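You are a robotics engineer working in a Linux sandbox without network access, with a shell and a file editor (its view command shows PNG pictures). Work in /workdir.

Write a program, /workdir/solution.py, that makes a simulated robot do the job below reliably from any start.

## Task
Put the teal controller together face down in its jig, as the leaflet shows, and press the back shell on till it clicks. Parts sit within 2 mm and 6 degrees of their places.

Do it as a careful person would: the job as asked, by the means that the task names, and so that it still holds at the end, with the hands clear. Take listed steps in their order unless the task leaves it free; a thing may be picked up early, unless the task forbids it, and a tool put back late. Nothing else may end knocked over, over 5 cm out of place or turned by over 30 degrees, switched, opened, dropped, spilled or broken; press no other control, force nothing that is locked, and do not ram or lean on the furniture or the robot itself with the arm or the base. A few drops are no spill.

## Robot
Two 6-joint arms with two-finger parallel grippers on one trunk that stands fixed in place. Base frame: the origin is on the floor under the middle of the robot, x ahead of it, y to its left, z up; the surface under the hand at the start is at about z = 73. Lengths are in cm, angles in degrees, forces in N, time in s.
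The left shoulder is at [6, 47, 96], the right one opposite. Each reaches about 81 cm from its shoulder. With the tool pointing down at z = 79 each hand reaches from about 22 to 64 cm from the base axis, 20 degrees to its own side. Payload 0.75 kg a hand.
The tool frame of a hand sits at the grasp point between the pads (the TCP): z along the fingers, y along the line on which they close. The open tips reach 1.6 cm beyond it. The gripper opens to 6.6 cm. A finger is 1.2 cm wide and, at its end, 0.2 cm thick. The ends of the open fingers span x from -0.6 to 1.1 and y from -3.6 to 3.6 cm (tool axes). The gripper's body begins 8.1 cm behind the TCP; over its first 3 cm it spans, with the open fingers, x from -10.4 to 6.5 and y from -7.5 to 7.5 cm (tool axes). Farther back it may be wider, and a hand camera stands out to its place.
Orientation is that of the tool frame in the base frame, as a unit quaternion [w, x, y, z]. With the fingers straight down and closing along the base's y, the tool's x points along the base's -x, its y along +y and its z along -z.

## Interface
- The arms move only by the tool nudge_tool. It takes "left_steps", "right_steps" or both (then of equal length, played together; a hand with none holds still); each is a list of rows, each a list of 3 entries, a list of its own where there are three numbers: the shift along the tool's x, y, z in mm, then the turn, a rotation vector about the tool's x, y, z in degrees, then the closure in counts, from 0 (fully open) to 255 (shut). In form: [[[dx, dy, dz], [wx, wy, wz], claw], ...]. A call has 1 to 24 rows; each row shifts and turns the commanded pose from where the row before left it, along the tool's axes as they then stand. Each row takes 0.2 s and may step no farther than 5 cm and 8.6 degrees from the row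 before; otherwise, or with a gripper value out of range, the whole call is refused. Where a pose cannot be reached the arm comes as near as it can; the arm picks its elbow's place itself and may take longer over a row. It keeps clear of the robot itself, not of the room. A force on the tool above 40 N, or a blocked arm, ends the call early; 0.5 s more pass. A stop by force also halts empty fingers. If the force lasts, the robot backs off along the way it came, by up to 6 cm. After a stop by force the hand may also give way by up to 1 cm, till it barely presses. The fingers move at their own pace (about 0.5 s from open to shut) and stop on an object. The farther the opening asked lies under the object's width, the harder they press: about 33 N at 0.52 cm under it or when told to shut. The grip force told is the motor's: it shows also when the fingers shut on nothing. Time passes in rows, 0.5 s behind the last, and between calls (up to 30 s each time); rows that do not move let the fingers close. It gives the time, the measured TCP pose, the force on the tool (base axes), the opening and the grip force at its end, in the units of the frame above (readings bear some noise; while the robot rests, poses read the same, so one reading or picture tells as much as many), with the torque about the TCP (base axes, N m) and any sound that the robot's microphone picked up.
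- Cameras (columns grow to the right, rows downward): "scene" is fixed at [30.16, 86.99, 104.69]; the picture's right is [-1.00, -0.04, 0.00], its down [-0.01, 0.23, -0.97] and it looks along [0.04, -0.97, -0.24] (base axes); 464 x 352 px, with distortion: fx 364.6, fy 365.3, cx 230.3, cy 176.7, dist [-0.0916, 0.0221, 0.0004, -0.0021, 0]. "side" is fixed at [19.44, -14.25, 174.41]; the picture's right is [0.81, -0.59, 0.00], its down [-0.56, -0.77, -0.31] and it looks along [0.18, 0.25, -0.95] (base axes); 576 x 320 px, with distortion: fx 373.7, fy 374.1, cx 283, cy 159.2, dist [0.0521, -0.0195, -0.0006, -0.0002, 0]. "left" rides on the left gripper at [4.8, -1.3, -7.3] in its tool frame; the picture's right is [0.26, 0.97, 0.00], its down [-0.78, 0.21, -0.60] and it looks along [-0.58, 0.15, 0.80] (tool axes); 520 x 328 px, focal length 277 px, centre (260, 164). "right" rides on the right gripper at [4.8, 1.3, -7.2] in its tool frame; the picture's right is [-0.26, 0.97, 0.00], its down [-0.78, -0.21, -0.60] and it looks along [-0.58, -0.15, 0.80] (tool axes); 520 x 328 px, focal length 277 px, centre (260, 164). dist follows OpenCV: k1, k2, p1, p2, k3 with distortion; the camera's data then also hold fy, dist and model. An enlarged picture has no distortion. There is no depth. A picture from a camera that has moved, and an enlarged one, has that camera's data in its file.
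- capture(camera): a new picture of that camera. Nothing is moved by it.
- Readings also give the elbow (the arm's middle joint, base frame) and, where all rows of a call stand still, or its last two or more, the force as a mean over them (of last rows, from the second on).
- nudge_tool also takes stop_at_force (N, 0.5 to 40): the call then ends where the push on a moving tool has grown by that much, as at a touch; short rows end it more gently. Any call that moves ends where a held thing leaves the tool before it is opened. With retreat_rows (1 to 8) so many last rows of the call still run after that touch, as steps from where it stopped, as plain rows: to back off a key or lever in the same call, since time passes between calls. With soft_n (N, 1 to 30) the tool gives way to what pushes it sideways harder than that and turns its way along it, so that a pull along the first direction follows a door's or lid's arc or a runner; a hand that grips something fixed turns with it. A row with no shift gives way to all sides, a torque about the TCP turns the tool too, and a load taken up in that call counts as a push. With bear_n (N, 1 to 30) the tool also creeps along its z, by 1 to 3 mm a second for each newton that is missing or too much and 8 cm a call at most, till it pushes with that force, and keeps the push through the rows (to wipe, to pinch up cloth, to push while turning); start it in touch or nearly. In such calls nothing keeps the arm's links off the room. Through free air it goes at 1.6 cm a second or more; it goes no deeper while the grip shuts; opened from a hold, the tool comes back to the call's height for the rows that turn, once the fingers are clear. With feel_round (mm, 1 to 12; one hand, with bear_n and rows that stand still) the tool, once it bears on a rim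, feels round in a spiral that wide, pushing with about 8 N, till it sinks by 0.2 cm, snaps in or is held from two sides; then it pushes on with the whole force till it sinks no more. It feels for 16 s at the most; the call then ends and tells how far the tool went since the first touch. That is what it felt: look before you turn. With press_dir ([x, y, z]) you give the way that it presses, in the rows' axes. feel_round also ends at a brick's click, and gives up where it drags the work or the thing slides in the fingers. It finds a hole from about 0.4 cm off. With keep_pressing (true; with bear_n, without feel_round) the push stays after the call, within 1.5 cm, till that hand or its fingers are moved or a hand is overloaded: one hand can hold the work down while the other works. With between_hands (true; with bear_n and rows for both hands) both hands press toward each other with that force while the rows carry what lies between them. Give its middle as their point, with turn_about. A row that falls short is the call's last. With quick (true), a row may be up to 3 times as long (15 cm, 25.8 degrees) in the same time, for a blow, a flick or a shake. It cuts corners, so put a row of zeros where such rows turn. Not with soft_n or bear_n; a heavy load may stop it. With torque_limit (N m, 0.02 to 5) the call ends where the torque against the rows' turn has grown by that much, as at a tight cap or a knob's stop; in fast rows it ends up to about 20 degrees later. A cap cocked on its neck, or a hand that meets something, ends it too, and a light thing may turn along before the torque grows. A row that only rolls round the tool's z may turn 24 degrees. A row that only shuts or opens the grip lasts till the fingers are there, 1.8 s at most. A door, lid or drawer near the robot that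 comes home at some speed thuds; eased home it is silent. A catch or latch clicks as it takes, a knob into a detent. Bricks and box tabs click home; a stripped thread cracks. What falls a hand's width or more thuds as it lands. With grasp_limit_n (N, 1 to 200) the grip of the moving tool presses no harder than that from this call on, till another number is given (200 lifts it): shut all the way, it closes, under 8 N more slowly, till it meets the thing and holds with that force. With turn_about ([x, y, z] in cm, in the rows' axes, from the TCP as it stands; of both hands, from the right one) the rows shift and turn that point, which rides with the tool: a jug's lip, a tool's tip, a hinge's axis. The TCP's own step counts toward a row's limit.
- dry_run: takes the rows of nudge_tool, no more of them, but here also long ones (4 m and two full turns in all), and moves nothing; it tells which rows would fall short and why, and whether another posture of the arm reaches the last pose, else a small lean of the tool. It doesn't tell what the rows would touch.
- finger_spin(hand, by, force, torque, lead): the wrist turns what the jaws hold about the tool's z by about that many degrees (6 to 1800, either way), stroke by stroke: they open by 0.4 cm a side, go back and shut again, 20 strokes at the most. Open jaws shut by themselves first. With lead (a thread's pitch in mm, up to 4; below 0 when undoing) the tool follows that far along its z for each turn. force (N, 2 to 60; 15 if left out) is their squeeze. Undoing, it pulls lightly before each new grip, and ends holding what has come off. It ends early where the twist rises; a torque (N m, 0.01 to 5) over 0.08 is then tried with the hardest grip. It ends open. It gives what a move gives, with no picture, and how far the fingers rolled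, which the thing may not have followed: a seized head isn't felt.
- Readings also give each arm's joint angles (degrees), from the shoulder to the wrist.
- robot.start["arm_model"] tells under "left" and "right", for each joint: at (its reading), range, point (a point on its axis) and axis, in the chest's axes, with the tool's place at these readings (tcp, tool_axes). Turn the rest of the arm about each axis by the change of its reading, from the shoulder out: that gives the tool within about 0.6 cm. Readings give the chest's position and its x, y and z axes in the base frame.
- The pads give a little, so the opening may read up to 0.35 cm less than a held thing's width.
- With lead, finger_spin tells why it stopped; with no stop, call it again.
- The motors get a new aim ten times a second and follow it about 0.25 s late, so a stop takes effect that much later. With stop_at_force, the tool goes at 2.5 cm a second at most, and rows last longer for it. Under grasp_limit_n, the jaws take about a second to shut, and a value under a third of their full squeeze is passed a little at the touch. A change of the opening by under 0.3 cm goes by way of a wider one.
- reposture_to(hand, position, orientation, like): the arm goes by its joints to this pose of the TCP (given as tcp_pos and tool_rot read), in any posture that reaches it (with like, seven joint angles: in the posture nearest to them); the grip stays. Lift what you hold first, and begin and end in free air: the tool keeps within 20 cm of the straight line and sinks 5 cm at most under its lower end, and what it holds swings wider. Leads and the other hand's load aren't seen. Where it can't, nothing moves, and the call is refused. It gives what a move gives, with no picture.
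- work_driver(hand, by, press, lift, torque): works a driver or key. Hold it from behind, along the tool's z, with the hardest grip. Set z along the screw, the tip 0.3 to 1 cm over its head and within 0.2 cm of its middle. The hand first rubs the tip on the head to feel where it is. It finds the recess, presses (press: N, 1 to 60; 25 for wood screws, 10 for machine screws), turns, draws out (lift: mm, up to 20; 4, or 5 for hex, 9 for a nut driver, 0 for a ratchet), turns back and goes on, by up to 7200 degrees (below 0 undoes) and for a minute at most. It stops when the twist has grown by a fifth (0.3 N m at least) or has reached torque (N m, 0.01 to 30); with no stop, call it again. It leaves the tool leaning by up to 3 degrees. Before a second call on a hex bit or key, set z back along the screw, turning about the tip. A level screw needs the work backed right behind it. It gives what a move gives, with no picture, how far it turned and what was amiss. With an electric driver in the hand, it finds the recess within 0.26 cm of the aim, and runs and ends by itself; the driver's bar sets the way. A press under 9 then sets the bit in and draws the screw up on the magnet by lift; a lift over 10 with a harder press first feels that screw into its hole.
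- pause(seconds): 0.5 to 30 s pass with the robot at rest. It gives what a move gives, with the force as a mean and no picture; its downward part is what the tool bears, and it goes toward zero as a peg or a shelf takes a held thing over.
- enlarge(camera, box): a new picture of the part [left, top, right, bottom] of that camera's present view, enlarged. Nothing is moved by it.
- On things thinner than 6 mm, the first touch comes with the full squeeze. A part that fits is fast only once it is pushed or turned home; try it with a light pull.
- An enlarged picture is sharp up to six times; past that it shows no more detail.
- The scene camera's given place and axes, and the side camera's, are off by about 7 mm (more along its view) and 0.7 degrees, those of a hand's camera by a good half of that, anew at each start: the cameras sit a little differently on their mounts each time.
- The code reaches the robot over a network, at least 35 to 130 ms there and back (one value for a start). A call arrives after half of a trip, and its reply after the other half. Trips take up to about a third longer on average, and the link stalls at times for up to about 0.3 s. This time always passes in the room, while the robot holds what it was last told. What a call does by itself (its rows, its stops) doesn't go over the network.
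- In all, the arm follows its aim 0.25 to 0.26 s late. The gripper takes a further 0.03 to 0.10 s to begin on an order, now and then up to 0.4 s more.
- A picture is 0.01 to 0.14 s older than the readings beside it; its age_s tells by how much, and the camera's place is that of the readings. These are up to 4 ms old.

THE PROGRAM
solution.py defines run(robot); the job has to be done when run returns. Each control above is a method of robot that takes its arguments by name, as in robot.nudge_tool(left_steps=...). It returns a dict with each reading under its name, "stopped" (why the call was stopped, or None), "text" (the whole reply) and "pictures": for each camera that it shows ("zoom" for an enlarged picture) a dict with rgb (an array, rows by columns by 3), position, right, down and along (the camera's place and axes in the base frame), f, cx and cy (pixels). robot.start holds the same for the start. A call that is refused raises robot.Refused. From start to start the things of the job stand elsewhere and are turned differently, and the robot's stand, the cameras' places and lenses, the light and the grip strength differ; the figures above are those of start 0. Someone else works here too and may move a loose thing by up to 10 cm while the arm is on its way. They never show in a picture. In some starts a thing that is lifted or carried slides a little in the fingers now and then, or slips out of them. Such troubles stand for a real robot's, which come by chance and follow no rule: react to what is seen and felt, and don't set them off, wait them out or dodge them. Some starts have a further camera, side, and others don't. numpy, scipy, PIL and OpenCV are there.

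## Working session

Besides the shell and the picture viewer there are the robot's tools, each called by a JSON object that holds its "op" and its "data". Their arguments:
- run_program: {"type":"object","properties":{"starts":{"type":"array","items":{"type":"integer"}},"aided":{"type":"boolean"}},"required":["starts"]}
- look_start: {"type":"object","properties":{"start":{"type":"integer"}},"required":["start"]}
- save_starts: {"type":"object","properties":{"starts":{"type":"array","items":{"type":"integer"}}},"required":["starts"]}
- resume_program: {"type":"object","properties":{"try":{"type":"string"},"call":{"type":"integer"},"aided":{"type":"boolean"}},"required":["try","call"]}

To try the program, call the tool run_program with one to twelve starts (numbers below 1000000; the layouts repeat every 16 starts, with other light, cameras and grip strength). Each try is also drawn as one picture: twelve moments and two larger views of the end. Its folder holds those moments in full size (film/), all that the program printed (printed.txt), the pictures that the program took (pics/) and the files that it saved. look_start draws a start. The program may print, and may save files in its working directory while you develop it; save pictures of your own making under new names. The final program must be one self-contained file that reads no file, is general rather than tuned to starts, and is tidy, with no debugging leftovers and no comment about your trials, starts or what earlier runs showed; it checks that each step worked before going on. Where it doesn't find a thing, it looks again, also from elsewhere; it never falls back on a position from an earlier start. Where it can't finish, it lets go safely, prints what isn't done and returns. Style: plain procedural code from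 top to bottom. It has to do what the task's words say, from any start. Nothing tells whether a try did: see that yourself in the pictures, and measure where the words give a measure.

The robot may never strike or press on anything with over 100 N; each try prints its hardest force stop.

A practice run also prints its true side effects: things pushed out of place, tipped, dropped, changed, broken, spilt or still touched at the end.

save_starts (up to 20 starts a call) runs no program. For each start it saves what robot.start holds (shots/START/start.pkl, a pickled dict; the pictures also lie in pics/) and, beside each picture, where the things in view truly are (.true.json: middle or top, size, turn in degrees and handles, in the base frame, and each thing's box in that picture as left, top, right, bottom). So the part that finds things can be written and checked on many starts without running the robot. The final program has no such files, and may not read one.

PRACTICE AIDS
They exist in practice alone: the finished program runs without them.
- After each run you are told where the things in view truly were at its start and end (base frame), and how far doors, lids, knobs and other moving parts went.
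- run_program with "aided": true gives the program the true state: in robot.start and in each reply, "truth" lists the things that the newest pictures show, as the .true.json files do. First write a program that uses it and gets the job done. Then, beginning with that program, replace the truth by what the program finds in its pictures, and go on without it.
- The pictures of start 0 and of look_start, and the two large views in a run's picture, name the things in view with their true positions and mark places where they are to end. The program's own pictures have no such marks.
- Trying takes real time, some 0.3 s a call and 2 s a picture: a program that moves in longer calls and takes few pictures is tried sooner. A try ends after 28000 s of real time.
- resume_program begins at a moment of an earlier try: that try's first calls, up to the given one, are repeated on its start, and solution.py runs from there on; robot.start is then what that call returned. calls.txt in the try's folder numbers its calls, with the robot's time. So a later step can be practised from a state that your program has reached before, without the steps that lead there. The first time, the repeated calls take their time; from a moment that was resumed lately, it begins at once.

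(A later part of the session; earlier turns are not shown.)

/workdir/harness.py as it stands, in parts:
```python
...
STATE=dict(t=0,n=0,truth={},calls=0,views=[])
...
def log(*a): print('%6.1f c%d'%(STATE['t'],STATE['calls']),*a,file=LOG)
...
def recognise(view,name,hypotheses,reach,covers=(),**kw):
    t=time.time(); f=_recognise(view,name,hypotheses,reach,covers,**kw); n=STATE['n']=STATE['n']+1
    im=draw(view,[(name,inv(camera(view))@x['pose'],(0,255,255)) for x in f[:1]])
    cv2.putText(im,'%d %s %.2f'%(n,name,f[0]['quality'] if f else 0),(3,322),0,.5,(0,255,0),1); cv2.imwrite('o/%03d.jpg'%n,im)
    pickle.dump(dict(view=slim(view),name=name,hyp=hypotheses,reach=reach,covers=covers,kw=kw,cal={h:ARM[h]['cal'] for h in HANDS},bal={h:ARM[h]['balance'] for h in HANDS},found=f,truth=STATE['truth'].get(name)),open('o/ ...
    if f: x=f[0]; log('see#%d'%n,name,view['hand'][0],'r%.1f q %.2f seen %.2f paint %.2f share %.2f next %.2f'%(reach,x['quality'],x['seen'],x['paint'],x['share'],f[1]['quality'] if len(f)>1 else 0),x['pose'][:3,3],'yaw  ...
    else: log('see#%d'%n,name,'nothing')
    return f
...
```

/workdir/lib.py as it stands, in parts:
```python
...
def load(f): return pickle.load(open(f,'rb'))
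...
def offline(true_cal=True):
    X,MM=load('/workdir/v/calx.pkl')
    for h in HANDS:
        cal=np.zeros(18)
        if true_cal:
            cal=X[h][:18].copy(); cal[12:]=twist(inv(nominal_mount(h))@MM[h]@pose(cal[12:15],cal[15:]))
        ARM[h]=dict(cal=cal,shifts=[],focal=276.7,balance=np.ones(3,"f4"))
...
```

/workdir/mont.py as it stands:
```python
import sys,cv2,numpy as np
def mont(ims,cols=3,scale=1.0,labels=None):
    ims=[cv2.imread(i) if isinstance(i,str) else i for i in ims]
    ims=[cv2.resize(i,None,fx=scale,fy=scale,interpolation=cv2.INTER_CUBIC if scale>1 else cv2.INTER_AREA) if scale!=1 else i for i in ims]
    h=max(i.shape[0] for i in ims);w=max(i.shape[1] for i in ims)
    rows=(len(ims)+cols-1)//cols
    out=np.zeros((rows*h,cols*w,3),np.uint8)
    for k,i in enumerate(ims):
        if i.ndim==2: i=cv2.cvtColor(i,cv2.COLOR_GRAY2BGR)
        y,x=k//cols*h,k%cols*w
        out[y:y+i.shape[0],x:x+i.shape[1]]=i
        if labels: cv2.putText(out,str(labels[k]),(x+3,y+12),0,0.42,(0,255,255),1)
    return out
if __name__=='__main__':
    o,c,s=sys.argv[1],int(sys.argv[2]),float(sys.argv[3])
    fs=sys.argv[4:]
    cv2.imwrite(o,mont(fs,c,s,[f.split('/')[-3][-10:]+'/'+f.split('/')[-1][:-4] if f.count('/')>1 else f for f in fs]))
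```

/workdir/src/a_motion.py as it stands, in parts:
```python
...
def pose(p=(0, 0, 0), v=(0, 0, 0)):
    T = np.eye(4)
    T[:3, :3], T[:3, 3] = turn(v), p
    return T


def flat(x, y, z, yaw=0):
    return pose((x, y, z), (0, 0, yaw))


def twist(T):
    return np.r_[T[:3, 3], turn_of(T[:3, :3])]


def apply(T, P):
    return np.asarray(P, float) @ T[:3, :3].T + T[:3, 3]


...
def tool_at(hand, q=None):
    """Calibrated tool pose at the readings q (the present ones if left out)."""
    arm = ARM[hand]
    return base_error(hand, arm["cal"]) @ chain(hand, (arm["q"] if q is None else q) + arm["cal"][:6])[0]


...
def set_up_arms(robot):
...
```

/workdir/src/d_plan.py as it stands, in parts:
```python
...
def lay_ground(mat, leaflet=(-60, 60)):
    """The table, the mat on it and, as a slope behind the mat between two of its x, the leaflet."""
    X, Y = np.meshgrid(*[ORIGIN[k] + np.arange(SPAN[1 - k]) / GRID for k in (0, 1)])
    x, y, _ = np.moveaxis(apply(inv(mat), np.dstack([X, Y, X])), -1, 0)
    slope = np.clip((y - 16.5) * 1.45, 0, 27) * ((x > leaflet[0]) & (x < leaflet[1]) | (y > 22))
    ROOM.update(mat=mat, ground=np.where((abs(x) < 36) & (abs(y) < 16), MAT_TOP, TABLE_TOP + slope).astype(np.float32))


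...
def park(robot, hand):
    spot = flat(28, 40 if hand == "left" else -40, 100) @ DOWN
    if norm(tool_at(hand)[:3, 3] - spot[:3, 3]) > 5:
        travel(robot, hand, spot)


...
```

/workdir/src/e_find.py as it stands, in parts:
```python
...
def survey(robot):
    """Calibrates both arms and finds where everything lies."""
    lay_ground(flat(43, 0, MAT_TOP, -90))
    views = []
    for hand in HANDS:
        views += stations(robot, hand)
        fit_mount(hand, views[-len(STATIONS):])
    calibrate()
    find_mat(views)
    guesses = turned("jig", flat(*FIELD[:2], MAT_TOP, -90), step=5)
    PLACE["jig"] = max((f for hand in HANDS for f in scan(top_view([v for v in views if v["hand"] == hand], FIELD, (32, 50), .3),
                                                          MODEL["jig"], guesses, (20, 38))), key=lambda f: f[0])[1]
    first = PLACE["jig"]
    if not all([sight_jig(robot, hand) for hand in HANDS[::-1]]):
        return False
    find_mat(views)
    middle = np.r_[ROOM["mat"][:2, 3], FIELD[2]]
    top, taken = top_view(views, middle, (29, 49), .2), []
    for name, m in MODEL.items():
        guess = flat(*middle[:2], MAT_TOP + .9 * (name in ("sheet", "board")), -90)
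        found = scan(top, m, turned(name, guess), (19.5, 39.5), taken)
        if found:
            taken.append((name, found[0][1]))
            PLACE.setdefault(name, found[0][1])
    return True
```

{"op": "run_program", "data": {"starts": [4,1,5,9], "aided": true}}

```text
start 4: the program ran to its end; ended at 169 s after 73 calls; force stops 1, the hardest at 40 N; side effects: none; picture: runs/014_start4/film.png
truly, at the start (base frame, cm): controller jig middle [47.0, -6.0, 74.5], turned -90.0 degrees; front shell middle [44.0, 8.9, 74.5], turned 4.0 degrees; orange pad button middle [38.2, 25.4, 74.2], turned -31.0 degrees; white pad button middle [31.8, 26.8, 74.2], turned -180.0 degrees; purple pad button middle [28.7, -3.7, 74.2], turned -15.0 degrees; yellow pad button middle [34.7, 18.2, 74.2], turned -51.0 degrees; direction key middle [32.6, 10.1, 74.2], turned -94.0 degrees; rubber key sheet middle [35.5, -4.0, 74.7], turned -94.0 degrees; main board middle [52.5, -25.5, 74.8], turned -97.0 degrees; pouch battery middle [46.8, -38.3, 74.0], turned -2.0 degrees; vibration motor middle [51.3, -36.6, 74.1], turned 57.0 degrees; back shell middle [30.6, -26.0, 74.5], turned 124.0 degrees; project mat middle [43.0, -6.0, 73.7], turned -90.0 degrees; controller leaflet middle [69.6, -0.2, 86.3], turned -90.0 degrees
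truly, at the end (base frame, cm): controller jig middle [47.0, -6.0, 74.5], turned -90.0 degrees; front shell middle [44.0, 8.9, 74.5], turned 4.0 degrees; orange pad button middle [38.2, 25.4, 74.2], turned -31.0 degrees; white pad button middle [31.8, 26.8, 74.2], turned -180.0 degrees; purple pad button middle [28.7, -3.7, 74.2], turned -15.0 degrees; yellow pad button middle [34.7, 18.2, 74.2], turned -51.0 degrees; direction key middle [32.6, 10.1, 74.2], turned -94.0 degrees; rubber key sheet middle [35.5, -4.0, 74.7], turned -94.0 degrees; main board middle [52.5, -25.5, 74.8], turned -97.0 degrees; pouch battery middle [46.8, -38.3, 74.0], turned -2.0 degrees; vibration motor middle [51.3, -36.6, 74.1], turned 57.0 degrees; back shell middle [30.1, -26.1, 74.5], turned 118.0 degrees; project mat middle [43.0, -6.0, 73.7], turned -90.0 degrees; controller leaflet middle [69.6, -0.2, 86.3], turned -90.0 degrees
True 168.6 73 189.14171886444092

start 1: the program ran to its end; ended at 171 s after 68 calls; force stops 0; side effects: none; picture: runs/014_start1/film.png
truly, at the start (base frame, cm): controller jig middle [57.6, 23.3, 74.5], turned -83.0 degrees; front shell middle [58.8, 44.4, 74.5], turned -95.0 degrees; orange pad button middle [33.7, 29.0, 74.2], turned -47.0 degrees; white pad button middle [32.9, 16.0, 74.2], turned -56.0 degrees; purple pad button middle [48.2, 34.0, 74.2], turned 85.0 degrees; yellow pad button middle [44.1, 34.2, 74.2], turned -111.0 degrees; direction key middle [46.6, 21.6, 74.2], turned 85.0 degrees; rubber key sheet middle [40.5, 21.0, 74.7], turned -94.0 degrees; main board middle [57.5, -0.5, 74.8], turned -97.0 degrees; pouch battery middle [50.0, -13.4, 74.0], turned 87.0 degrees; vibration motor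 middle [42.7, 9.7, 74.1], turned -14.0 degrees; back shell middle [40.9, -5.8, 74.5], turned 120.0 degrees; project mat middle [48.0, 19.0, 73.7], turned -90.0 degrees
truly, at the end (base frame, cm): controller jig middle [57.6, 23.3, 74.5], turned -83.0 degrees; front shell middle [58.8, 44.4, 74.5], turned -95.0 degrees; orange pad button middle [33.7, 29.0, 74.2], turned -47.0 degrees; white pad button middle [32.9, 16.0, 74.2], turned -56.0 degrees; purple pad button middle [48.2, 34.0, 74.2], turned 85.0 degrees; yellow pad button middle [44.1, 34.2, 74.2], turned -111.0 degrees; direction key middle [46.6, 21.6, 74.2], turned 85.0 degrees; rubber key sheet middle [40.5, 21.0, 74.7], turned -94.0 degrees; main board middle [57.5, -0.5, 74.8], turned -97.0 degrees; pouch battery middle [50.0, -13.4, 74.0], turned 87.0 degrees; vibration motor middle [42.7, 9.7, 74.1], turned -14.0 degrees; back shell middle [40.9, -5.8, 74.5], turned 120.0 degrees; project mat middle [48.0, 19.0, 73.7], turned -90.0 degrees; controller leaflet middle [77.4, 27.2, 86.3], turned -93.0 degrees; orange t-shirt middle [78.6, -16.7, 76.2], its own corners (two of the hem, then the upper outer ends) [[79.0, -24.6, 73.1], [78.2, -17.4, 73.1], [88.4, -11.8, 73.1], [70.9, -22.2, 73.1]], the middle of its top edge [80.8, -8.3, 73.5], 20% lying open
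True 170.9 68 185.17146611213684

start 5: the program ran to its end; ended at 174 s after 69 calls; force stops 2, the hardest at 47 N; side effects: none; picture: runs/014_start5/film.png
truly, at the start (base frame, cm): controller jig middle [47.0, -6.0, 74.5], turned -90.0 degrees; front shell middle [53.9, 21.8, 74.5], turned 165.0 degrees; orange pad button middle [32.7, 19.4, 74.2], turned 132.0 degrees; white pad button middle [27.2, 4.1, 74.2], turned 15.0 degrees; purple pad button middle [36.7, 28.3, 74.2], turned -26.0 degrees; yellow pad button middle [41.8, 19.1, 74.2], turned 15.0 degrees; direction key middle [55.5, -7.8, 74.2], turned -166.0 degrees; rubber key sheet middle [35.5, -4.0, 74.7], turned -94.0 degrees; main board middle [52.5, -25.5, 74.8], turned -97.0 degrees; pouch battery middle [30.9, 9.1, 74.0], turned -125.0 degrees; vibration motor middle [44.7, -20.4, 74.1], turned -146.0 degrees; back shell middle [32.9, -33.5, 74.5], turned -108.0 degrees; project mat middle [43.0, -6.0, 73.7], turned -90.0 degrees; controller leaflet middle [70.1, -10.0, 86.3], turned -91.0 degrees
truly, at the end (base frame, cm): controller jig middle [47.0, -6.0, 74.5], turned -90.0 degrees; front shell middle [53.9, 21.8, 74.5], turned 165.0 degrees; orange pad button middle [32.7, 19.4, 74.2], turned 132.0 degrees; white pad button middle [27.2, 4.1, 74.2], turned 15.0 degrees; purple pad button middle [36.7, 28.3, 74.2], turned -26.0 degrees; yellow pad button middle [41.8, 19.1, 74.2], turned 15.0 degrees; direction key middle [55.5, -7.8, 74.2], turned -166.0 degrees; rubber key sheet middle [35.5, -4.0, 74.7], turned -94.0 degrees; main board middle [52.5, -25.5, 74.8], turned -97.0 degrees; pouch battery middle [30.9, 9.1, 74.0], turned -125.0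 degrees; vibration motor middle [44.7, -20.4, 74.1], turned -146.0 degrees; back shell middle [32.9, -33.5, 74.5], turned -109.0 degrees; project mat middle [43.0, -6.0, 73.7], turned -90.0 degrees; controller leaflet middle [70.1, -10.0, 86.3], turned -91.0 degrees
True 173.7 69 195.72659850120544

start 9: the program ran to its end; ended at 203 s after 78 calls; force stops 1, the hardest at 40 N; side effects: none; picture: runs/014_start9/film.png
truly, at the start (base frame, cm): controller jig middle [47.0, -6.0, 74.5], turned -90.0 degrees; front shell middle [53.1, 17.1, 74.5], turned -77.0 degrees; orange pad button middle [31.1, 4.8, 74.2], turned 148.0 degrees; white pad button middle [27.4, -7.7, 74.2], turned -57.0 degrees; purple pad button middle [39.9, 15.6, 74.2], turned -122.0 degrees; yellow pad button middle [45.8, 7.7, 74.2], turned 35.0 degrees; direction key middle [28.9, 21.0, 74.2], turned -177.0 degrees; rubber key sheet middle [35.5, -4.0, 74.7], turned -94.0 degrees; main board middle [52.5, -25.5, 74.8], turned -97.0 degrees; pouch battery middle [44.4, -26.6, 74.0], turned -20.0 degrees; vibration motor middle [34.0, -14.7, 74.1], turned -150.0 degrees; back shell middle [33.3, -33.7, 74.5], turned 35.0 degrees; project mat middle [43.0, -6.0, 73.7], turned -90.0 degrees
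truly, at the end (base frame, cm): controller jig middle [47.0, -6.0, 74.5], turned -90.0 degrees; front shell middle [53.9, 17.3, 74.5], turned -72.0 degrees; orange pad button middle [31.1, 4.8, 74.2], turned 148.0 degrees; white pad button middle [27.4, -7.7, 74.2], turned -57.0 degrees; purple pad button middle [39.9, 15.6, 74.2], turned -122.0 degrees; yellow pad button middle [45.8, 7.7, 74.2], turned 35.0 degrees; direction key middle [28.9, 21.0, 74.2], turned -177.0 degrees; rubber key sheet middle [35.5, -4.0, 74.7], turned -94.0 degrees; main board middle [52.5, -25.5, 74.8], turned -97.0 degrees; pouch battery middle [44.4, -26.6, 74.0], turned -20.0 degrees; vibration motor middle [34.0, -14.7, 74.1], turned -150.0 degrees; back shell middle [33.3, -33.7, 74.5], turned 35.0 degrees; project mat middle [43.0, -6.0, 73.7], turned -90.0 degrees; controller leaflet middle [73.0, -3.9, 86.3], turned -85.0 degrees
True 202.9 78 217.47177290916443
```

```bash
cd /workdir; cut -c1-260 runs/014_start4/log.txt; grep -h STOP runs/014_start{5,9}/log.txt | cut -c1-300; grep -n -i stop runs/014_start4/calls.txt | cut -c1-300
```

```text
  40.9 c30 mat [43.2 -5.2] -92.5 [43.0, -6.0, 73.7] [array([0.96, 1.  , 1.04], dtype=float32), array([0.98, 1.  , 1.02], dtype=float32)] 0.7s
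  46.8 c32 see#1 jig r r12.0 q 0.90 seen 0.81 paint 1.00 share 0.93 next 0.00 [47.12 -6.15 73.67] yaw -92.9 tilt 2.7 err [ 0.15 -0.18] yaw -2.9 tilt(true) 0 z 0.07 0.5s
  53.7 c35 see#2 jig r r2.5 q 0.90 seen 0.81 paint 1.00 share 0.75 next 0.00 [48.1  -7.42 73.51] yaw -91.1 tilt 0.6 err [ 1.09 -1.42] yaw -1.1 tilt(true) 0 z -0.09 0.2s
  61.3 c38 see#3 jig r r2.5 q 0.93 seen 0.84 paint 0.85 share 0.73 next 0.00 [47.84 -6.52 73.54] yaw -90.9 tilt 0.5 err [ 0.84 -0.53] yaw -0.9 tilt(true) 0 z -0.06 0.2s
  76.7 c42 see#4 jig r r2.5 q 0.76 seen 0.67 paint 0.78 share 1.00 next 0.00 [48.01 -7.86 73.99] yaw -90.7 tilt 1.1 err [ 1.02 -1.87] yaw -0.7 tilt(true) 0 z 0.39 0.1s
  78.9 c43 STOPPED stopped in row 7 (right hand): the force on the tool passed its limit at 40 N (the readings are from after the stop); the commanded pose is now the measured one
  78.9 c44 see#5 jig nothing
  78.9 c45 see#6 jig r r12.0 q 0.27 seen 0.48 paint -0.08 share 0.25 next 0.00 [ 35.38 -17.54  73.62] yaw -67.2 tilt 2.6 err [-11.61 -11.58] yaw 22.8 tilt(true) 0 z 0.02 0.3s
  87.0 c48 see#7 jig r r2.5 q 0.91 seen 0.82 paint 1.00 share 1.00 next 0.00 [45.94 -4.8  73.54] yaw -88.3 tilt 0.7 err [-1.07  1.2 ] yaw 1.7 tilt(true) 0 z -0.06 0.4s
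  94.0 c51 see#8 jig r r2.5 q 0.91 seen 0.82 paint 1.00 share 0.95 next 0.00 [45.52 -4.62 73.6 ] yaw -87.5 tilt 0.4 err [-1.47  1.38] yaw 2.5 tilt(true) 0 z 0.00 0.2s
 103.5 c54 see#9 jig l r12.0 q 0.92 seen 0.83 paint 1.00 share 1.00 next 0.00 [46.99 -5.65 72.79] yaw -89.9 tilt 2.0 err [-0.03  0.32] yaw 0.1 tilt(true) 0 z -0.81 0.6s
 122.4 c59 see#10 jig l r2.5 q 0.93 seen 0.84 paint 1.00 share 0.80 next 0.00 [46.73 -5.97 73.66] yaw -90.0 tilt 0.7 err [-0.27  0.05] yaw 0.0 tilt(true) 0 z 0.06 0.3s
 137.3 c63 see#11 jig l r2.5 q 0.92 seen 0.83 paint 1.00 share 0.86 next 0.00 [47.03 -6.05 73.52] yaw -89.7 tilt 0.1 err [ 0.03 -0.05] yaw 0.3 tilt(true) 0 z -0.08 0.4s
 151.2 c67 see#12 jig l r2.5 q 0.92 seen 0.83 paint 0.85 share 0.93 next 0.00 [46.96 -6.02 73.43] yaw -89.8 tilt 0.3 err [-0.04 -0.01] yaw 0.2 tilt(true) 0 z -0.17 0.2s
 154.7 c69 see#13 jig l r2.5 q 0.92 seen 0.83 paint 1.00 share 1.00 next 0.00 [47.14 -5.95 73.6 ] yaw -89.9 tilt 0.4 err [0.14 0.05] yaw 0.1 tilt(true) 0 z 0.00 0.3s
 168.6 c73 see#14 jig l r2.5 q 0.91 seen 0.82 paint 0.87 share 1.00 next 0.00 [47.13 -6.03 73.58] yaw -89.5 tilt 0.5 err [ 0.12 -0.03] yaw 0.5 tilt(true) 0 z -0.02 0.4s
 168.6 c73 mat [43.2 -6. ] -89.5 [43.0, -6.0, 73.7] [array([0.96, 1.  , 1.04], dtype=float32), array([0.98, 1.  , 1.03], dtype=float32)] 1.0s
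 168.6 c73 cal left [-0.86 -0.38 -0.36  2.15  0.68 -1.62 -0.09  0.07  0.05  0.19  0.41  0.05  0.06 -0.27  0.39 -0.11  0.04  0.08]
 168.6 c73 cal right [ 1.09 -0.63 -0.25 -3.   -0.51 -0.78 -0.08  0.05  0.14 -0.56  0.66  0.06  0.29 -0.12 -0.26  0.11  0.19  0.44]
 168.6 c73 found jig [47.12 -5.97 73.58] -90 err [0.12 0.03] yaw 0.2 tilt(true) 0 z -0.02
 168.6 c73 found front [44.   9.  73.6] 4 err [0.  0.1] yaw 0.3 tilt(true) 0 z 0.00
 168.6 c73 found board [ 52.6 -25.6  74.5] -95 err [ 0.1 -0.1] yaw 2.3 tilt(true) 0 z 0.00
 168.6 c73 found sheet [35.6 -4.  74.5] -95 err [0.1 0. ] yaw -1.0 tilt(true) 0 z 0.00
 168.6 c73 found back [ 30.8 -26.2  73.6] -56 err [ 0.7 -0.1] yaw 6.3 tilt(true) 0 z 0.00
 168.6 c73 found battery [ 47.  -38.4  73.6] 0 err [ 0.2 -0.1] yaw 2.0 tilt(true) 0 z 0.00
 168.6 c73 found motor [ 51.4 -36.6  73.6] 60 err [0.1 0. ] yaw 3.0 tilt(true) 0 z 0.00
 168.6 c73 found purple [34.8 18.2 73.6] -90 err [ 6.1 21.9] yaw -0.0 tilt(true) 0 z 0.00
 168.6 c73 found orange [38.2 25.4 73.6] -90 err [0. 0.] yaw 0.0 tilt(true) 0 z 0.00
 168.6 c73 found white [31.8 26.8 73.6] -90 err [0. 0.] yaw -0.0 tilt(true) 0 z 0.00
 168.6 c73 found yellow [28.8 -2.2 73.6] -90 err [ -5.9 -20.4] yaw 0.0 tilt(true) 0 z 0.00
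 168.6 c73 found key [32.6 10.2 73.6] -90 err [0.  0.1] yaw 4.0 tilt(true) 0 z 0.00
  83.0 c42 STOPPED stopped in row 6 (right hand): the force on the tool passed its limit at 47 N (the readings are from after the stop); the commanded pose is now the measured one
 136.9 c57 STOPPED stopped in row 20 (left hand): the force on the tool passed its limit at 45 N (the readings are from after the stop); the commanded pose is now the measured one
 161.0 c65 STOPPED stopped in row 18 (left hand): the force on the tool passed its limit at 40 N (the readings are from after the stop); the commanded pose is now the measured one
```

View /workdir/runs/014_start4/film.png

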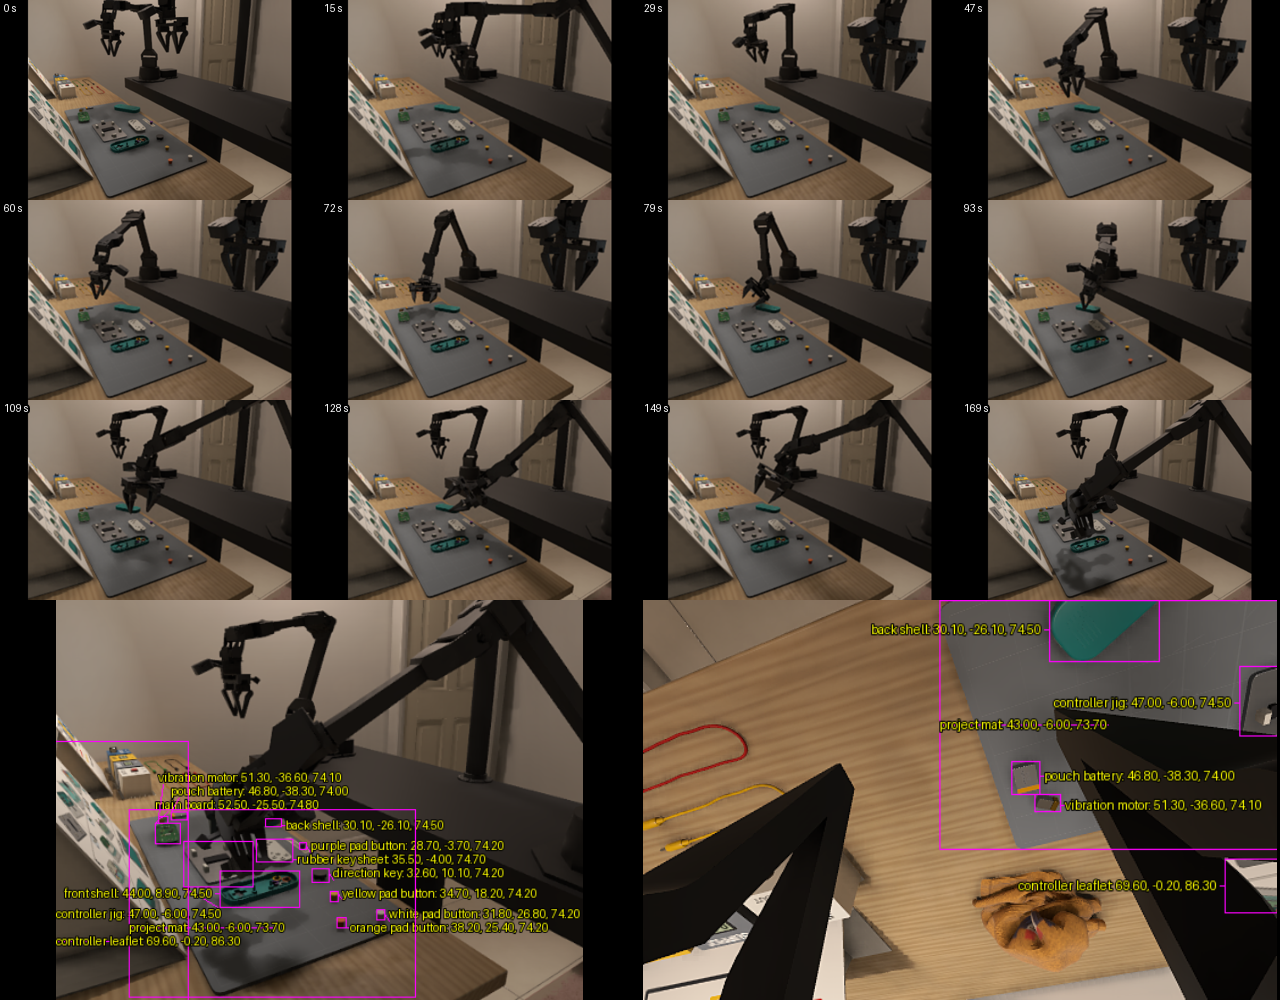

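```bash
cd /workdir; sed -n 40,46p runs/014_start4/calls.txt | cut -c1-400; cat > t7.py <<'E'
from lib import *
offline(True)
S=load('runs/014_start4/survey.pkl')
for s in S['sightings']: print(s[0],s[1].round(0),s[2],tool_at(s[0],s[1])[:3,3].round(1),tool_at(s[0],s[1])[:3,2].round(2))
d=load('runs/014_start4/o/005.pkl'); q=d['view']['q']; T=tool_at('right',q); print(q.round(1),T.round(2)); print(apply(T,BODY)[:,2].min(), apply(T,BODY)[apply(T,BODY)[:,2].argmin()])
E
python3 t7.py; python3 mont.py v/a.png 4 1 runs/014_start4/o/00{1,2,3,4,5,7,8,9}.jpg; ls runs/014_start4/film
```

```text
40 72.4 s nudge_tool
41 76.7 s nudge_tool
42 76.8 s enlarge
43 78.9 s nudge_tool
44 79.0 s enlarge
45 79.1 s enlarge
46 84.8 s nudge_tool
left [55. 29. 66. 12. 99. 41.] None [28.   8.1 98.4] [-0.35  0.06 -0.93]
right [55. 28. 67. 12. 99. 41.] None [28.1 -8.  97.6] [-0.26 -0.11 -0.96]
right [39. 25. 94. 20. 42. 16.] 0 [ 42.8 -11.3  87.6] [ 0.14  0.37 -0.92]
right [ 73.  26. 115. -69.  62. -30.] 0 [ 32.6 -13.4  86.7] [ 0.83 -0.14 -0.54]
right [  30.   35.   77.    9.   62. -125.] 0 [ 49.6 -18.2  86.2] [ 0.05  0.13 -0.99]
right [ 19.  25. 139. 148.  41. 110.] 1 [ 41.4 -25.6  80.1] [ 0.55  0.6  -0.58]
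right [ 4. 47. 82. 73. 82. 50.] 2 [ 51.  -23.9  86. ] [-0.19  0.92 -0.35]
right [ 65.  54.  49. -29.  82. 108.] 2 [38.2  0.1 84.8] [ 0.46 -0.26 -0.85]
left [40. 33. 85. 40. 49. 10.] 2 [41.7  5.3 88.2] [-0.08 -0.59 -0.8 ]
left [  69.   34.  105. -114.   28. -122.] 2 [35.3 -1.2 84.3] [ 0.69 -0.49 -0.54]
left [ 71.  47.  63. -41.  55. 126.] 2 [35.9 -6.6 86. ] [ 0.59 -0.13 -0.79]
left [  61.   39.   69.  -29.   48. -102.] 2 [41.9 -1.8 89. ] [ 0.49 -0.19 -0.85]
left [ 80.  41.  83. -71.  64. -67.] 2 [32.4 -1.4 87.5] [ 0.86 -0.01 -0.52]
left [ 29.  43.  82.  56.  44. 171.] 2 [50.3  9.4 82.5] [ 0.05 -0.71 -0.71]
[ 19.9  34.1 149.7 167.   69.3 119.6] [[  0.35  -0.59   0.72  38.73]
 [ -0.82   0.18   0.55 -28.75]
 [ -0.46  -0.78  -0.42  79.05]
 [  0.     0.     0.     1.  ]]
72.92437684533267 [ 31.85824326 -36.23466978  72.92437685]
00_0s.png
01_15s.png
02_29s.png
03_47s.png
04_60s.png
05_72s.png
06_79s.png
07_93s.png
08_109s.png
09_128s.png
10_149s.png
11_169s.png
```

View /workdir/v/a.png

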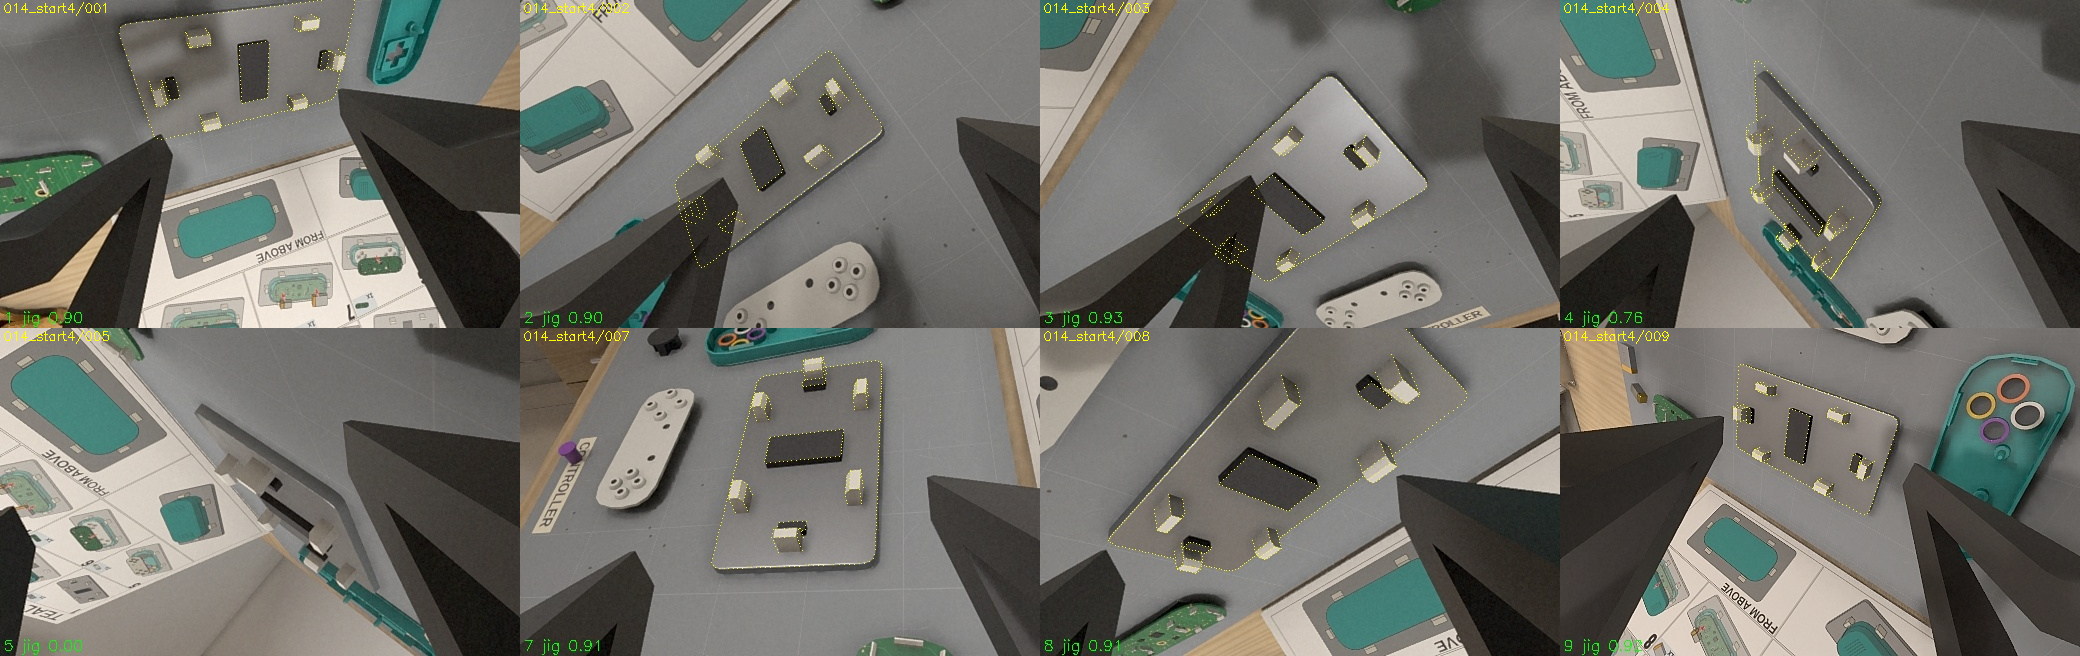

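```bash
cd /workdir; cat >> harness.py <<'E'
_take=take_readings
def take_readings(reply):
    _take(reply)
    for h in HANDS:
        a=ARM[h]
        if 'aim' in a and abs(a['aim']-a['q']).max()>STATE.get('devlim',3.5) or 'short' in reply.get('text',''):
            log('DEVIATE',h,'aim',a.get('aim'),'q',a['q'],reply['text'][:700].replace('\n',' | '))
_follow=follow
def follow(robot,hand,path,*a,**k):
    if STATE.get('paths'): log('path',hand,ARM[hand]['q'],'\n',np.array(path).round(0))
    return _follow(robot,hand,path,*a,**k)
E
sed -i 's/t=time.time()$/t=time.time(); STATE["paths"]=1/' solution.py; sed -i 's/for hand in HANDS\[::-1\]\])/for hand in HANDS[:0:-1]])/' src/e_find.py; cat solution.py
```

```text
import glob
for _f in sorted(glob.glob('/workdir/src/[a-y]_*.py'))+['/workdir/harness.py']: exec(compile(open(_f).read(),_f,'exec'))
def run(robot):
    robot=Spy(robot); set_up_arms(robot); t=time.time(); STATE["paths"]=1
    print(survey(robot), STATE['t'], STATE['calls'], time.time()-t)
```

{"op": "run_program", "data": {"starts": [4]}}

```text
start 4: the program ran to its end; ended at 100 s after 52 calls; force stops 1, the hardest at 45 N; side effects: none; picture: runs/015_start4/film.png
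truly, at the start (base frame, cm): controller jig middle [47.0, -6.0, 74.5], turned -90.0 degrees; front shell middle [44.0, 8.9, 74.5], turned 4.0 degrees; orange pad button middle [38.2, 25.4, 74.2], turned -31.0 degrees; white pad button middle [31.8, 26.8, 74.2], turned -180.0 degrees; purple pad button middle [28.7, -3.7, 74.2], turned -15.0 degrees; yellow pad button middle [34.7, 18.2, 74.2], turned -51.0 degrees; direction key middle [32.6, 10.1, 74.2], turned -94.0 degrees; rubber key sheet middle [35.5, -4.0, 74.7], turned -94.0 degrees; main board middle [52.5, -25.5, 74.8], turned -97.0 degrees; pouch battery middle [46.8, -38.3, 74.0], turned -2.0 degrees; vibration motor middle [51.3, -36.6, 74.1], turned 57.0 degrees; back shell middle [30.6, -26.0, 74.5], turned 124.0 degrees; project mat middle [43.0, -6.0, 73.7], turned -90.0 degrees; controller leaflet middle [69.6, -0.2, 86.3], turned -90.0 degrees
truly, at the end (base frame, cm): controller jig middle [47.0, -6.0, 74.5], turned -90.0 degrees; front shell middle [44.0, 8.9, 74.5], turned 4.0 degrees; orange pad button middle [38.2, 25.4, 74.2], turned -31.0 degrees; white pad button middle [31.8, 26.8, 74.2], turned -180.0 degrees; purple pad button middle [28.7, -3.7, 74.2], turned -15.0 degrees; yellow pad button middle [34.7, 18.2, 74.2], turned -51.0 degrees; direction key middle [32.6, 10.1, 74.2], turned -94.0 degrees; rubber key sheet middle [35.5, -4.0, 74.7], turned -94.0 degrees; main board middle [52.5, -25.5, 74.8], turned -97.0 degrees; pouch battery middle [46.8, -38.3, 74.0], turned -2.0 degrees; vibration motor middle [51.3, -36.6, 74.1], turned 57.0 degrees; back shell middle [30.6, -26.0, 74.5], turned 124.0 degrees; project mat middle [43.0, -6.0, 73.7], turned -90.0 degrees;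 controller leaflet middle [69.6, -0.2, 86.3], turned -90.0 degrees; orange t-shirt middle [73.6, -41.7, 76.2], its own corners (two of the hem, then the upper outer ends) [[74.0, -49.6, 73.1], [73.2, -42.4, 73.1], [83.4, -36.8, 73.1], [65.9, -47.2, 73.1]], the middle of its top edge [75.8, -33.3, 73.5], 20% lying open
True 100.1 52 109.21669960021973
```

```bash
cd /workdir; sed -i 's/for hand in HANDS\[:0:-1\]\])/for hand in HANDS[::-1]])/' src/e_find.py; grep -n "DEVIATE\|STOP\|see#" runs/015_start4/log.txt | cut -c1-900
```

```text
159:  46.3 c32 see#1 jig r r12.0 q 0.90 seen 0.81 paint 1.00 share 0.92 next 0.00 [47.12 -6.16 73.69] yaw -93.0 tilt 2.8  0.4s
189:  53.1 c34 DEVIATE left aim [ 17.54 -24.52 125.06   0.11  78.56  17.77] q [ 16.61 -24.91 125.5    0.9   78.27  16.52] time_s: 53.1 | left_tcp_pos: [27.62, 40.23, 100.23] | left_tool_rot: [0.008, -0.001, 1.0, -0.01] | left_ft_force: [0.0, 0.0, -0.3] | left_wrist_torque: [0.05, -0.01, 0.01] | left_opening: 6.6 | left_finger_force: 0.0 | left_joint angles: [16.6, -24.9, 0.0, 125.5, 0.9, 78.3, 16.5] | left_elbow: [-0.91, 49.12, 125.69] | right_tcp_pos: [32.9, -14.73, 86.34] | right_tool_rot: [-0.016, 0.855, -0.222, 0.469] | right_ft_force: [0.5, 0.3, 2.0] | right_wrist_torque: [0.15, 0.16, 0.06] | right_opening: 6.6 | right_finger_force: 0.2 | right_joint angles: [73.3, 25.4, 0.0, 114.7, -69.2, 62.2, -29.9] | right_elbow: [11.21, -29.5, 120.49] | right hand out of reach, approached as far as the arm can: row 2 (row 2: the arm would meet the rob
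190:  53.1 c34 DEVIATE right aim [ 80.91  30.02 119.61 -90.49  64.91 -35.11] q [ 73.33  25.41 114.72 -69.18  62.19 -29.88] time_s: 53.1 | left_tcp_pos: [27.62, 40.23, 100.23] | left_tool_rot: [0.008, -0.001, 1.0, -0.01] | left_ft_force: [0.0, 0.0, -0.3] | left_wrist_torque: [0.05, -0.01, 0.01] | left_opening: 6.6 | left_finger_force: 0.0 | left_joint angles: [16.6, -24.9, 0.0, 125.5, 0.9, 78.3, 16.5] | left_elbow: [-0.91, 49.12, 125.69] | right_tcp_pos: [32.9, -14.73, 86.34] | right_tool_rot: [-0.016, 0.855, -0.222, 0.469] | right_ft_force: [0.5, 0.3, 2.0] | right_wrist_torque: [0.15, 0.16, 0.06] | right_opening: 6.6 | right_finger_force: 0.2 | right_joint angles: [73.3, 25.4, 0.0, 114.7, -69.2, 62.2, -29.9] | right_elbow: [11.21, -29.5, 120.49] | right hand out of reach, approached as far as the arm can: row 2 (row 2: the arm would meet the rob
191:  53.1 c35 see#2 jig r r2.5 q 0.90 seen 0.81 paint 1.00 share 0.75 next 0.00 [48.12 -7.33 73.47] yaw -91.1 tilt 0.6  0.2s
218:  58.8 c36 DEVIATE right aim [  55.47   41.63   63.44  -25.59   76.44 -104.5 ] q [ 37.81  31.94  82.6   -5.9   63.83 -99.6 ] time_s: 58.8 | left_tcp_pos: [27.62, 40.24, 100.23] | left_tool_rot: [0.008, -0.001, 1.0, -0.01] | left_ft_force: [1.1, -0.1, 0.1] | left_wrist_torque: [0.01, -0.02, 0.01] | left_opening: 6.6 | left_finger_force: 0.0 | left_joint angles: [16.6, -24.9, 0.0, 125.5, 0.9, 78.3, 16.5] | left_elbow: [-0.91, 49.12, 125.69] | right_tcp_pos: [45.7, -18.53, 85.97] | right_tool_rot: [0.012, 0.938, -0.342, 0.047] | right_ft_force: [-5.1, -4.2, -0.6] | right_wrist_torque: [0.09, -0.16, 0.03] | right_opening: 6.6 | right_finger_force: 0.1 | right_joint angles: [37.8, 32.0, 0.0, 82.6, -5.9, 63.8, -99.6] | right_elbow: [22.49, -34.2, 118.33] | right joints allow a turn about the tool's z of: [270.0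, -70.0] | chest position: [-0.0, -0.01, 96.0
219:  60.6 c37 DEVIATE right aim [  49.87   47.43   48.27  -12.13   79.41 -127.18] q [  30.59   34.91   76.68    8.24   62.3  -125.09] time_s: 60.6 | left_tcp_pos: [27.62, 40.24, 100.23] | left_tool_rot: [0.008, -0.001, 1.0, -0.01] | left_ft_force: [0.2, -0.7, 0.1] | left_wrist_torque: [0.02, -0.04, 0.02] | left_opening: 6.6 | left_finger_force: 0.0 | left_joint angles: [16.6, -24.9, 0.0, 125.5, 0.9, 78.3, 16.5] | left_elbow: [-0.91, 49.12, 125.69] | right_tcp_pos: [49.6, -18.28, 86.46] | right_tool_rot: [-0.084, 0.967, -0.239, -0.006] | right_ft_force: [-6.5, -3.5, 0.8] | right_wrist_torque: [-0.11, 0.13, 0.03] | right_opening: 6.6 | right_finger_force: 0.1 | right_joint angles: [30.6, 34.9, 0.0, 76.7, 8.2, 62.3, -125.1] | right_elbow: [25.01, -35.8, 117.2] | right joints allow a turn about the tool's z of: [300.0, -50.0] | chest position: [-0.0, -0.01, 96.0
220:  60.6 c38 see#3 jig r r2.5 q 0.93 seen 0.84 paint 0.84 share 0.74 next 0.00 [47.81 -6.53 73.54] yaw -90.8 tilt 0.6  0.2s
284:  66.3 c39 DEVIATE right aim [ 30.21  29.63  91.18  40.75  48.91 -49.41] q [ 13.37  29.3  113.88  78.12  46.28 -74.09] time_s: 66.3 | left_tcp_pos: [27.61, 40.24, 100.23] | left_tool_rot: [0.008, -0.001, 1.0, -0.01] | left_ft_force: [0.6, -0.6, 0.0] | left_wrist_torque: [0.0, -0.02, -0.03] | left_opening: 6.6 | left_finger_force: 0.1 | left_joint angles: [16.6, -25.0, 0.0, 125.5, 0.9, 78.3, 16.5] | left_elbow: [-0.98, 49.1, 125.7] | right_tcp_pos: [45.3, -23.14, 82.4] | right_tool_rot: [0.156, -0.194, 0.885, 0.393] | right_ft_force: [6.1, 1.1, -4.4] | right_wrist_torque: [0.08, 0.03, 0.12] | right_opening: 6.6 | right_finger_force: 0.1 | right_joint angles: [13.4, 29.3, 0.0, 113.9, 78.1, 46.3, -74.1] | right_elbow: [25.3, -42.4, 119.2] | right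 joints allow a turn about the tool's z of: [250.0, -100.0] | chest position: [-0.0, -0.01, 96.0] | ches
285:  71.7 c40 DEVIATE right aim [ 29.75  26.06 108.8   84.87  33.1   42.12] q [ 17.19  29.18 127.36 124.4   46.62  19.71] time_s: 71.7 | left_tcp_pos: [27.61, 40.24, 100.24] | left_tool_rot: [0.008, -0.001, 1.0, -0.01] | left_ft_force: [0.2, 0.1, 0.2] | left_wrist_torque: [0.0, -0.02, -0.02] | left_opening: 6.6 | left_finger_force: 0.1 | left_joint angles: [16.6, -25.0, 0.0, 125.5, 0.9, 78.3, 16.5] | left_elbow: [-0.98, 49.1, 125.7] | right_tcp_pos: [45.22, -22.33, 82.45] | right_tool_rot: [-0.25, 0.734, 0.441, 0.452] | right_ft_force: [3.8, 0.2, -3.0] | right_wrist_torque: [-0.04, -0.01, 0.05] | right_opening: 6.6 | right_finger_force: 0.1 | right_joint angles: [17.2, 29.2, 0.0, 127.4, 124.4, 46.6, 19.7] | right_elbow: [24.9, -41.2, 119.28] | right joints allow a turn about the tool's z of: [150.0, -190.0] | chest position: [-0.0, -0.01, 96.0] | c
286:  76.0 c41 DEVIATE right aim [ 29.37  19.31 122.29 112.83  21.1  122.84] q [ 19.67  24.98 139.16 148.02  41.01 109.3 ] time_s: 76.0 | left_tcp_pos: [27.59, 40.24, 100.23] | left_tool_rot: [0.007, -0.001, 1.0, -0.01] | left_ft_force: [1.2, -0.4, 0.0] | left_wrist_torque: [0.02, -0.1, 0.01] | left_opening: 6.6 | left_finger_force: 0.1 | left_joint angles: [16.6, -25.0, 0.0, 125.6, 0.9, 78.3, 16.5] | left_elbow: [-0.98, 49.1, 125.7] | right_tcp_pos: [42.35, -26.64, 80.36] | right_tool_rot: [-0.439, 0.789, -0.405, 0.143] | right_ft_force: [3.8, 0.3, -5.9] | right_wrist_torque: [0.14, -0.11, 0.11] | right_opening: 6.6 | right_finger_force: 0.0 | right_joint angles: [19.7, 25.0, 0.0, 139.2, 148.0, 41.0, 109.3] | right_elbow: [23.0, -40.9, 120.7] | right joints allow a turn about the tool's z of: [60.0, -280.0] | chest position: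 [-0.0, -0.01, 96.0] | c
287:  76.0 c42 see#4 jig r r2.5 q 0.82 seen 0.73 paint 0.71 share 1.00 next 0.00 [47.83 -6.99 73.89] yaw -90.2 tilt 1.1  0.1s
332:  78.1 c43 STOPPED stopped in row 7 (right hand): the force on the tool passed its limit at 45 N (the readings are from after the stop); the commanded pose is now the measured one
333:  78.1 c43 DEVIATE right aim [ 36.47  36.52 100.97  77.2   56.88 125.19] q [ 20.    34.53 147.32 165.11  68.51 116.23] time_s: 78.1 | left_tcp_pos: [27.58, 40.24, 100.23] | left_tool_rot: [0.007, -0.001, 1.0, -0.01] | left_ft_force: [0.2, -0.5, 0.6] | left_wrist_torque: [0.0, -0.13, 0.0] | left_opening: 6.6 | left_finger_force: 0.0 | left_joint angles: [16.6, -25.0, 0.0, 125.6, 0.9, 78.3, 16.5] | left_elbow: [-0.98, 49.1, 125.7] | right_tcp_pos: [40.69, -29.29, 79.45] | right_tool_rot: [-0.534, 0.631, -0.546, 0.134] | right_ft_force: [-3.8, -2.6, 8.4] | right_wrist_torque: [-0.43, 0.54, -0.09] | right_opening: 6.43 | right_finger_force: 0.1 | right_joint angles: [20.0, 34.5, 0.0, 147.3, 165.1, 68.5, 116.2] | right_elbow: [26.61, -39.49, 117.41] | right joints allow a turn about the tool's z of: [60.0, -290.0] | chest position: [-0.02, 0.0, 96.
334:  78.1 c44 see#5 jig nothing
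335:  78.1 c45 see#6 jig r r12.0 q 0.43 seen 0.44 paint -0.05 share 0.50 next 0.00 [ 40.37 -20.56  73.73] yaw -113.4 tilt 2.3  0.2s
388:  90.7 c49 see#7 jig r r2.5 q 0.90 seen 0.81 paint 1.00 share 0.78 next 0.00 [48.78 -8.03 73.61] yaw -92.2 tilt 0.2  0.2s
428: 100.1 c52 see#8 jig r r2.5 q 0.91 seen 0.82 paint 0.99 share 1.00 next 0.00 [49.3  -8.53 73.56] yaw -93.0 tilt 0.2  0.2s
```

```bash
cd /workdir; cat > solution.py <<'E'
import glob
for _f in sorted(glob.glob('/workdir/src/[a-y]_*.py')): exec(compile(open(_f).read(),_f,'exec'))
def run(robot):
    set_up_arms(robot); lay_ground(flat(43,0,MAT_TOP,-90)); out=open('log.txt','w',buffering=1)
    park(robot,'left'); h='right'
    def probe(T0,T1,n=20):
        rows=[]; last=ARM[h]['sent']
        for T in [T0]+[pose((T1-T0)[:3,3]*k/n)@T0 for k in range(1,n+1)]:
            s=twist(inv(last)@T); rows.append([(s[:3]*10).tolist(),s[3:].tolist(),0]); last=T
        return robot.dry_run(right_steps=rows)
    r=probe(flat(40,-15,76,0)@DOWN,flat(20,-15,76,0)@DOWN); print(r,file=out)
    for y in (-5,-20,-35):
      for yaw in (0,90,170):
        for lean in (-25,0,25,45):
          O=flat(0,0,0,yaw)@DOWN@pose(v=(0,lean,0))
          r=probe(pose((40,y,76))@O,pose((20,y,76))@O); print(y,yaw,lean,r['text'][:260].replace('\n',' | '),file=out)
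    q=np.array([80.91,30.02,119.61,-90.49,64.91,-35.11])
    r=follow(robot,h,[q]); print(r,file=out)
    r=robot.nudge_tool(right_steps=[[[0,0,0],[0,0,0],0]]); print(r['text'],file=out)
E
```

```text
(no output)
```

{"op": "run_program", "data": {"starts": [4], "aided": true}}

```text
start 4: the program ran to its end; ended at 14 s after 41 calls; force stops 0; side effects: none; picture: runs/016_start4/film.png
truly, at the start (base frame, cm): controller jig middle [47.0, -6.0, 74.5], turned -90.0 degrees; front shell middle [44.0, 8.9, 74.5], turned 4.0 degrees; orange pad button middle [38.2, 25.4, 74.2], turned -31.0 degrees; white pad button middle [31.8, 26.8, 74.2], turned -180.0 degrees; purple pad button middle [28.7, -3.7, 74.2], turned -15.0 degrees; yellow pad button middle [34.7, 18.2, 74.2], turned -51.0 degrees; direction key middle [32.6, 10.1, 74.2], turned -94.0 degrees; rubber key sheet middle [35.5, -4.0, 74.7], turned -94.0 degrees; main board middle [52.5, -25.5, 74.8], turned -97.0 degrees; pouch battery middle [46.8, -38.3, 74.0], turned -2.0 degrees; vibration motor middle [51.3, -36.6, 74.1], turned 57.0 degrees; back shell middle [30.6, -26.0, 74.5], turned 124.0 degrees; project mat middle [43.0, -6.0, 73.7], turned -90.0 degrees; controller leaflet middle [69.6, -0.2, 86.3], turned -90.0 degrees
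truly, at the end (base frame, cm): controller jig middle [47.0, -6.0, 74.5], turned -90.0 degrees; front shell middle [44.0, 8.9, 74.5], turned 4.0 degrees; orange pad button middle [38.2, 25.4, 74.2], turned -31.0 degrees; white pad button middle [31.8, 26.8, 74.2], turned -180.0 degrees; purple pad button middle [28.7, -3.7, 74.2], turned -15.0 degrees; yellow pad button middle [34.7, 18.2, 74.2], turned -51.0 degrees; direction key middle [32.6, 10.1, 74.2], turned -94.0 degrees; rubber key sheet middle [35.5, -4.0, 74.7], turned -94.0 degrees; main board middle [52.5, -25.5, 74.8], turned -97.0 degrees; pouch battery middle [46.8, -38.3, 74.0], turned -2.0 degrees; vibration motor middle [51.3, -36.6, 74.1], turned 57.0 degrees; back shell middle [30.6, -26.0, 74.5], turned 124.0 degrees; project mat middle [43.0, -6.0, 73.7], turned -90.0 degrees; controller leaflet middle [69.6, -0.2, 86.3], turned -90.0 degrees
```

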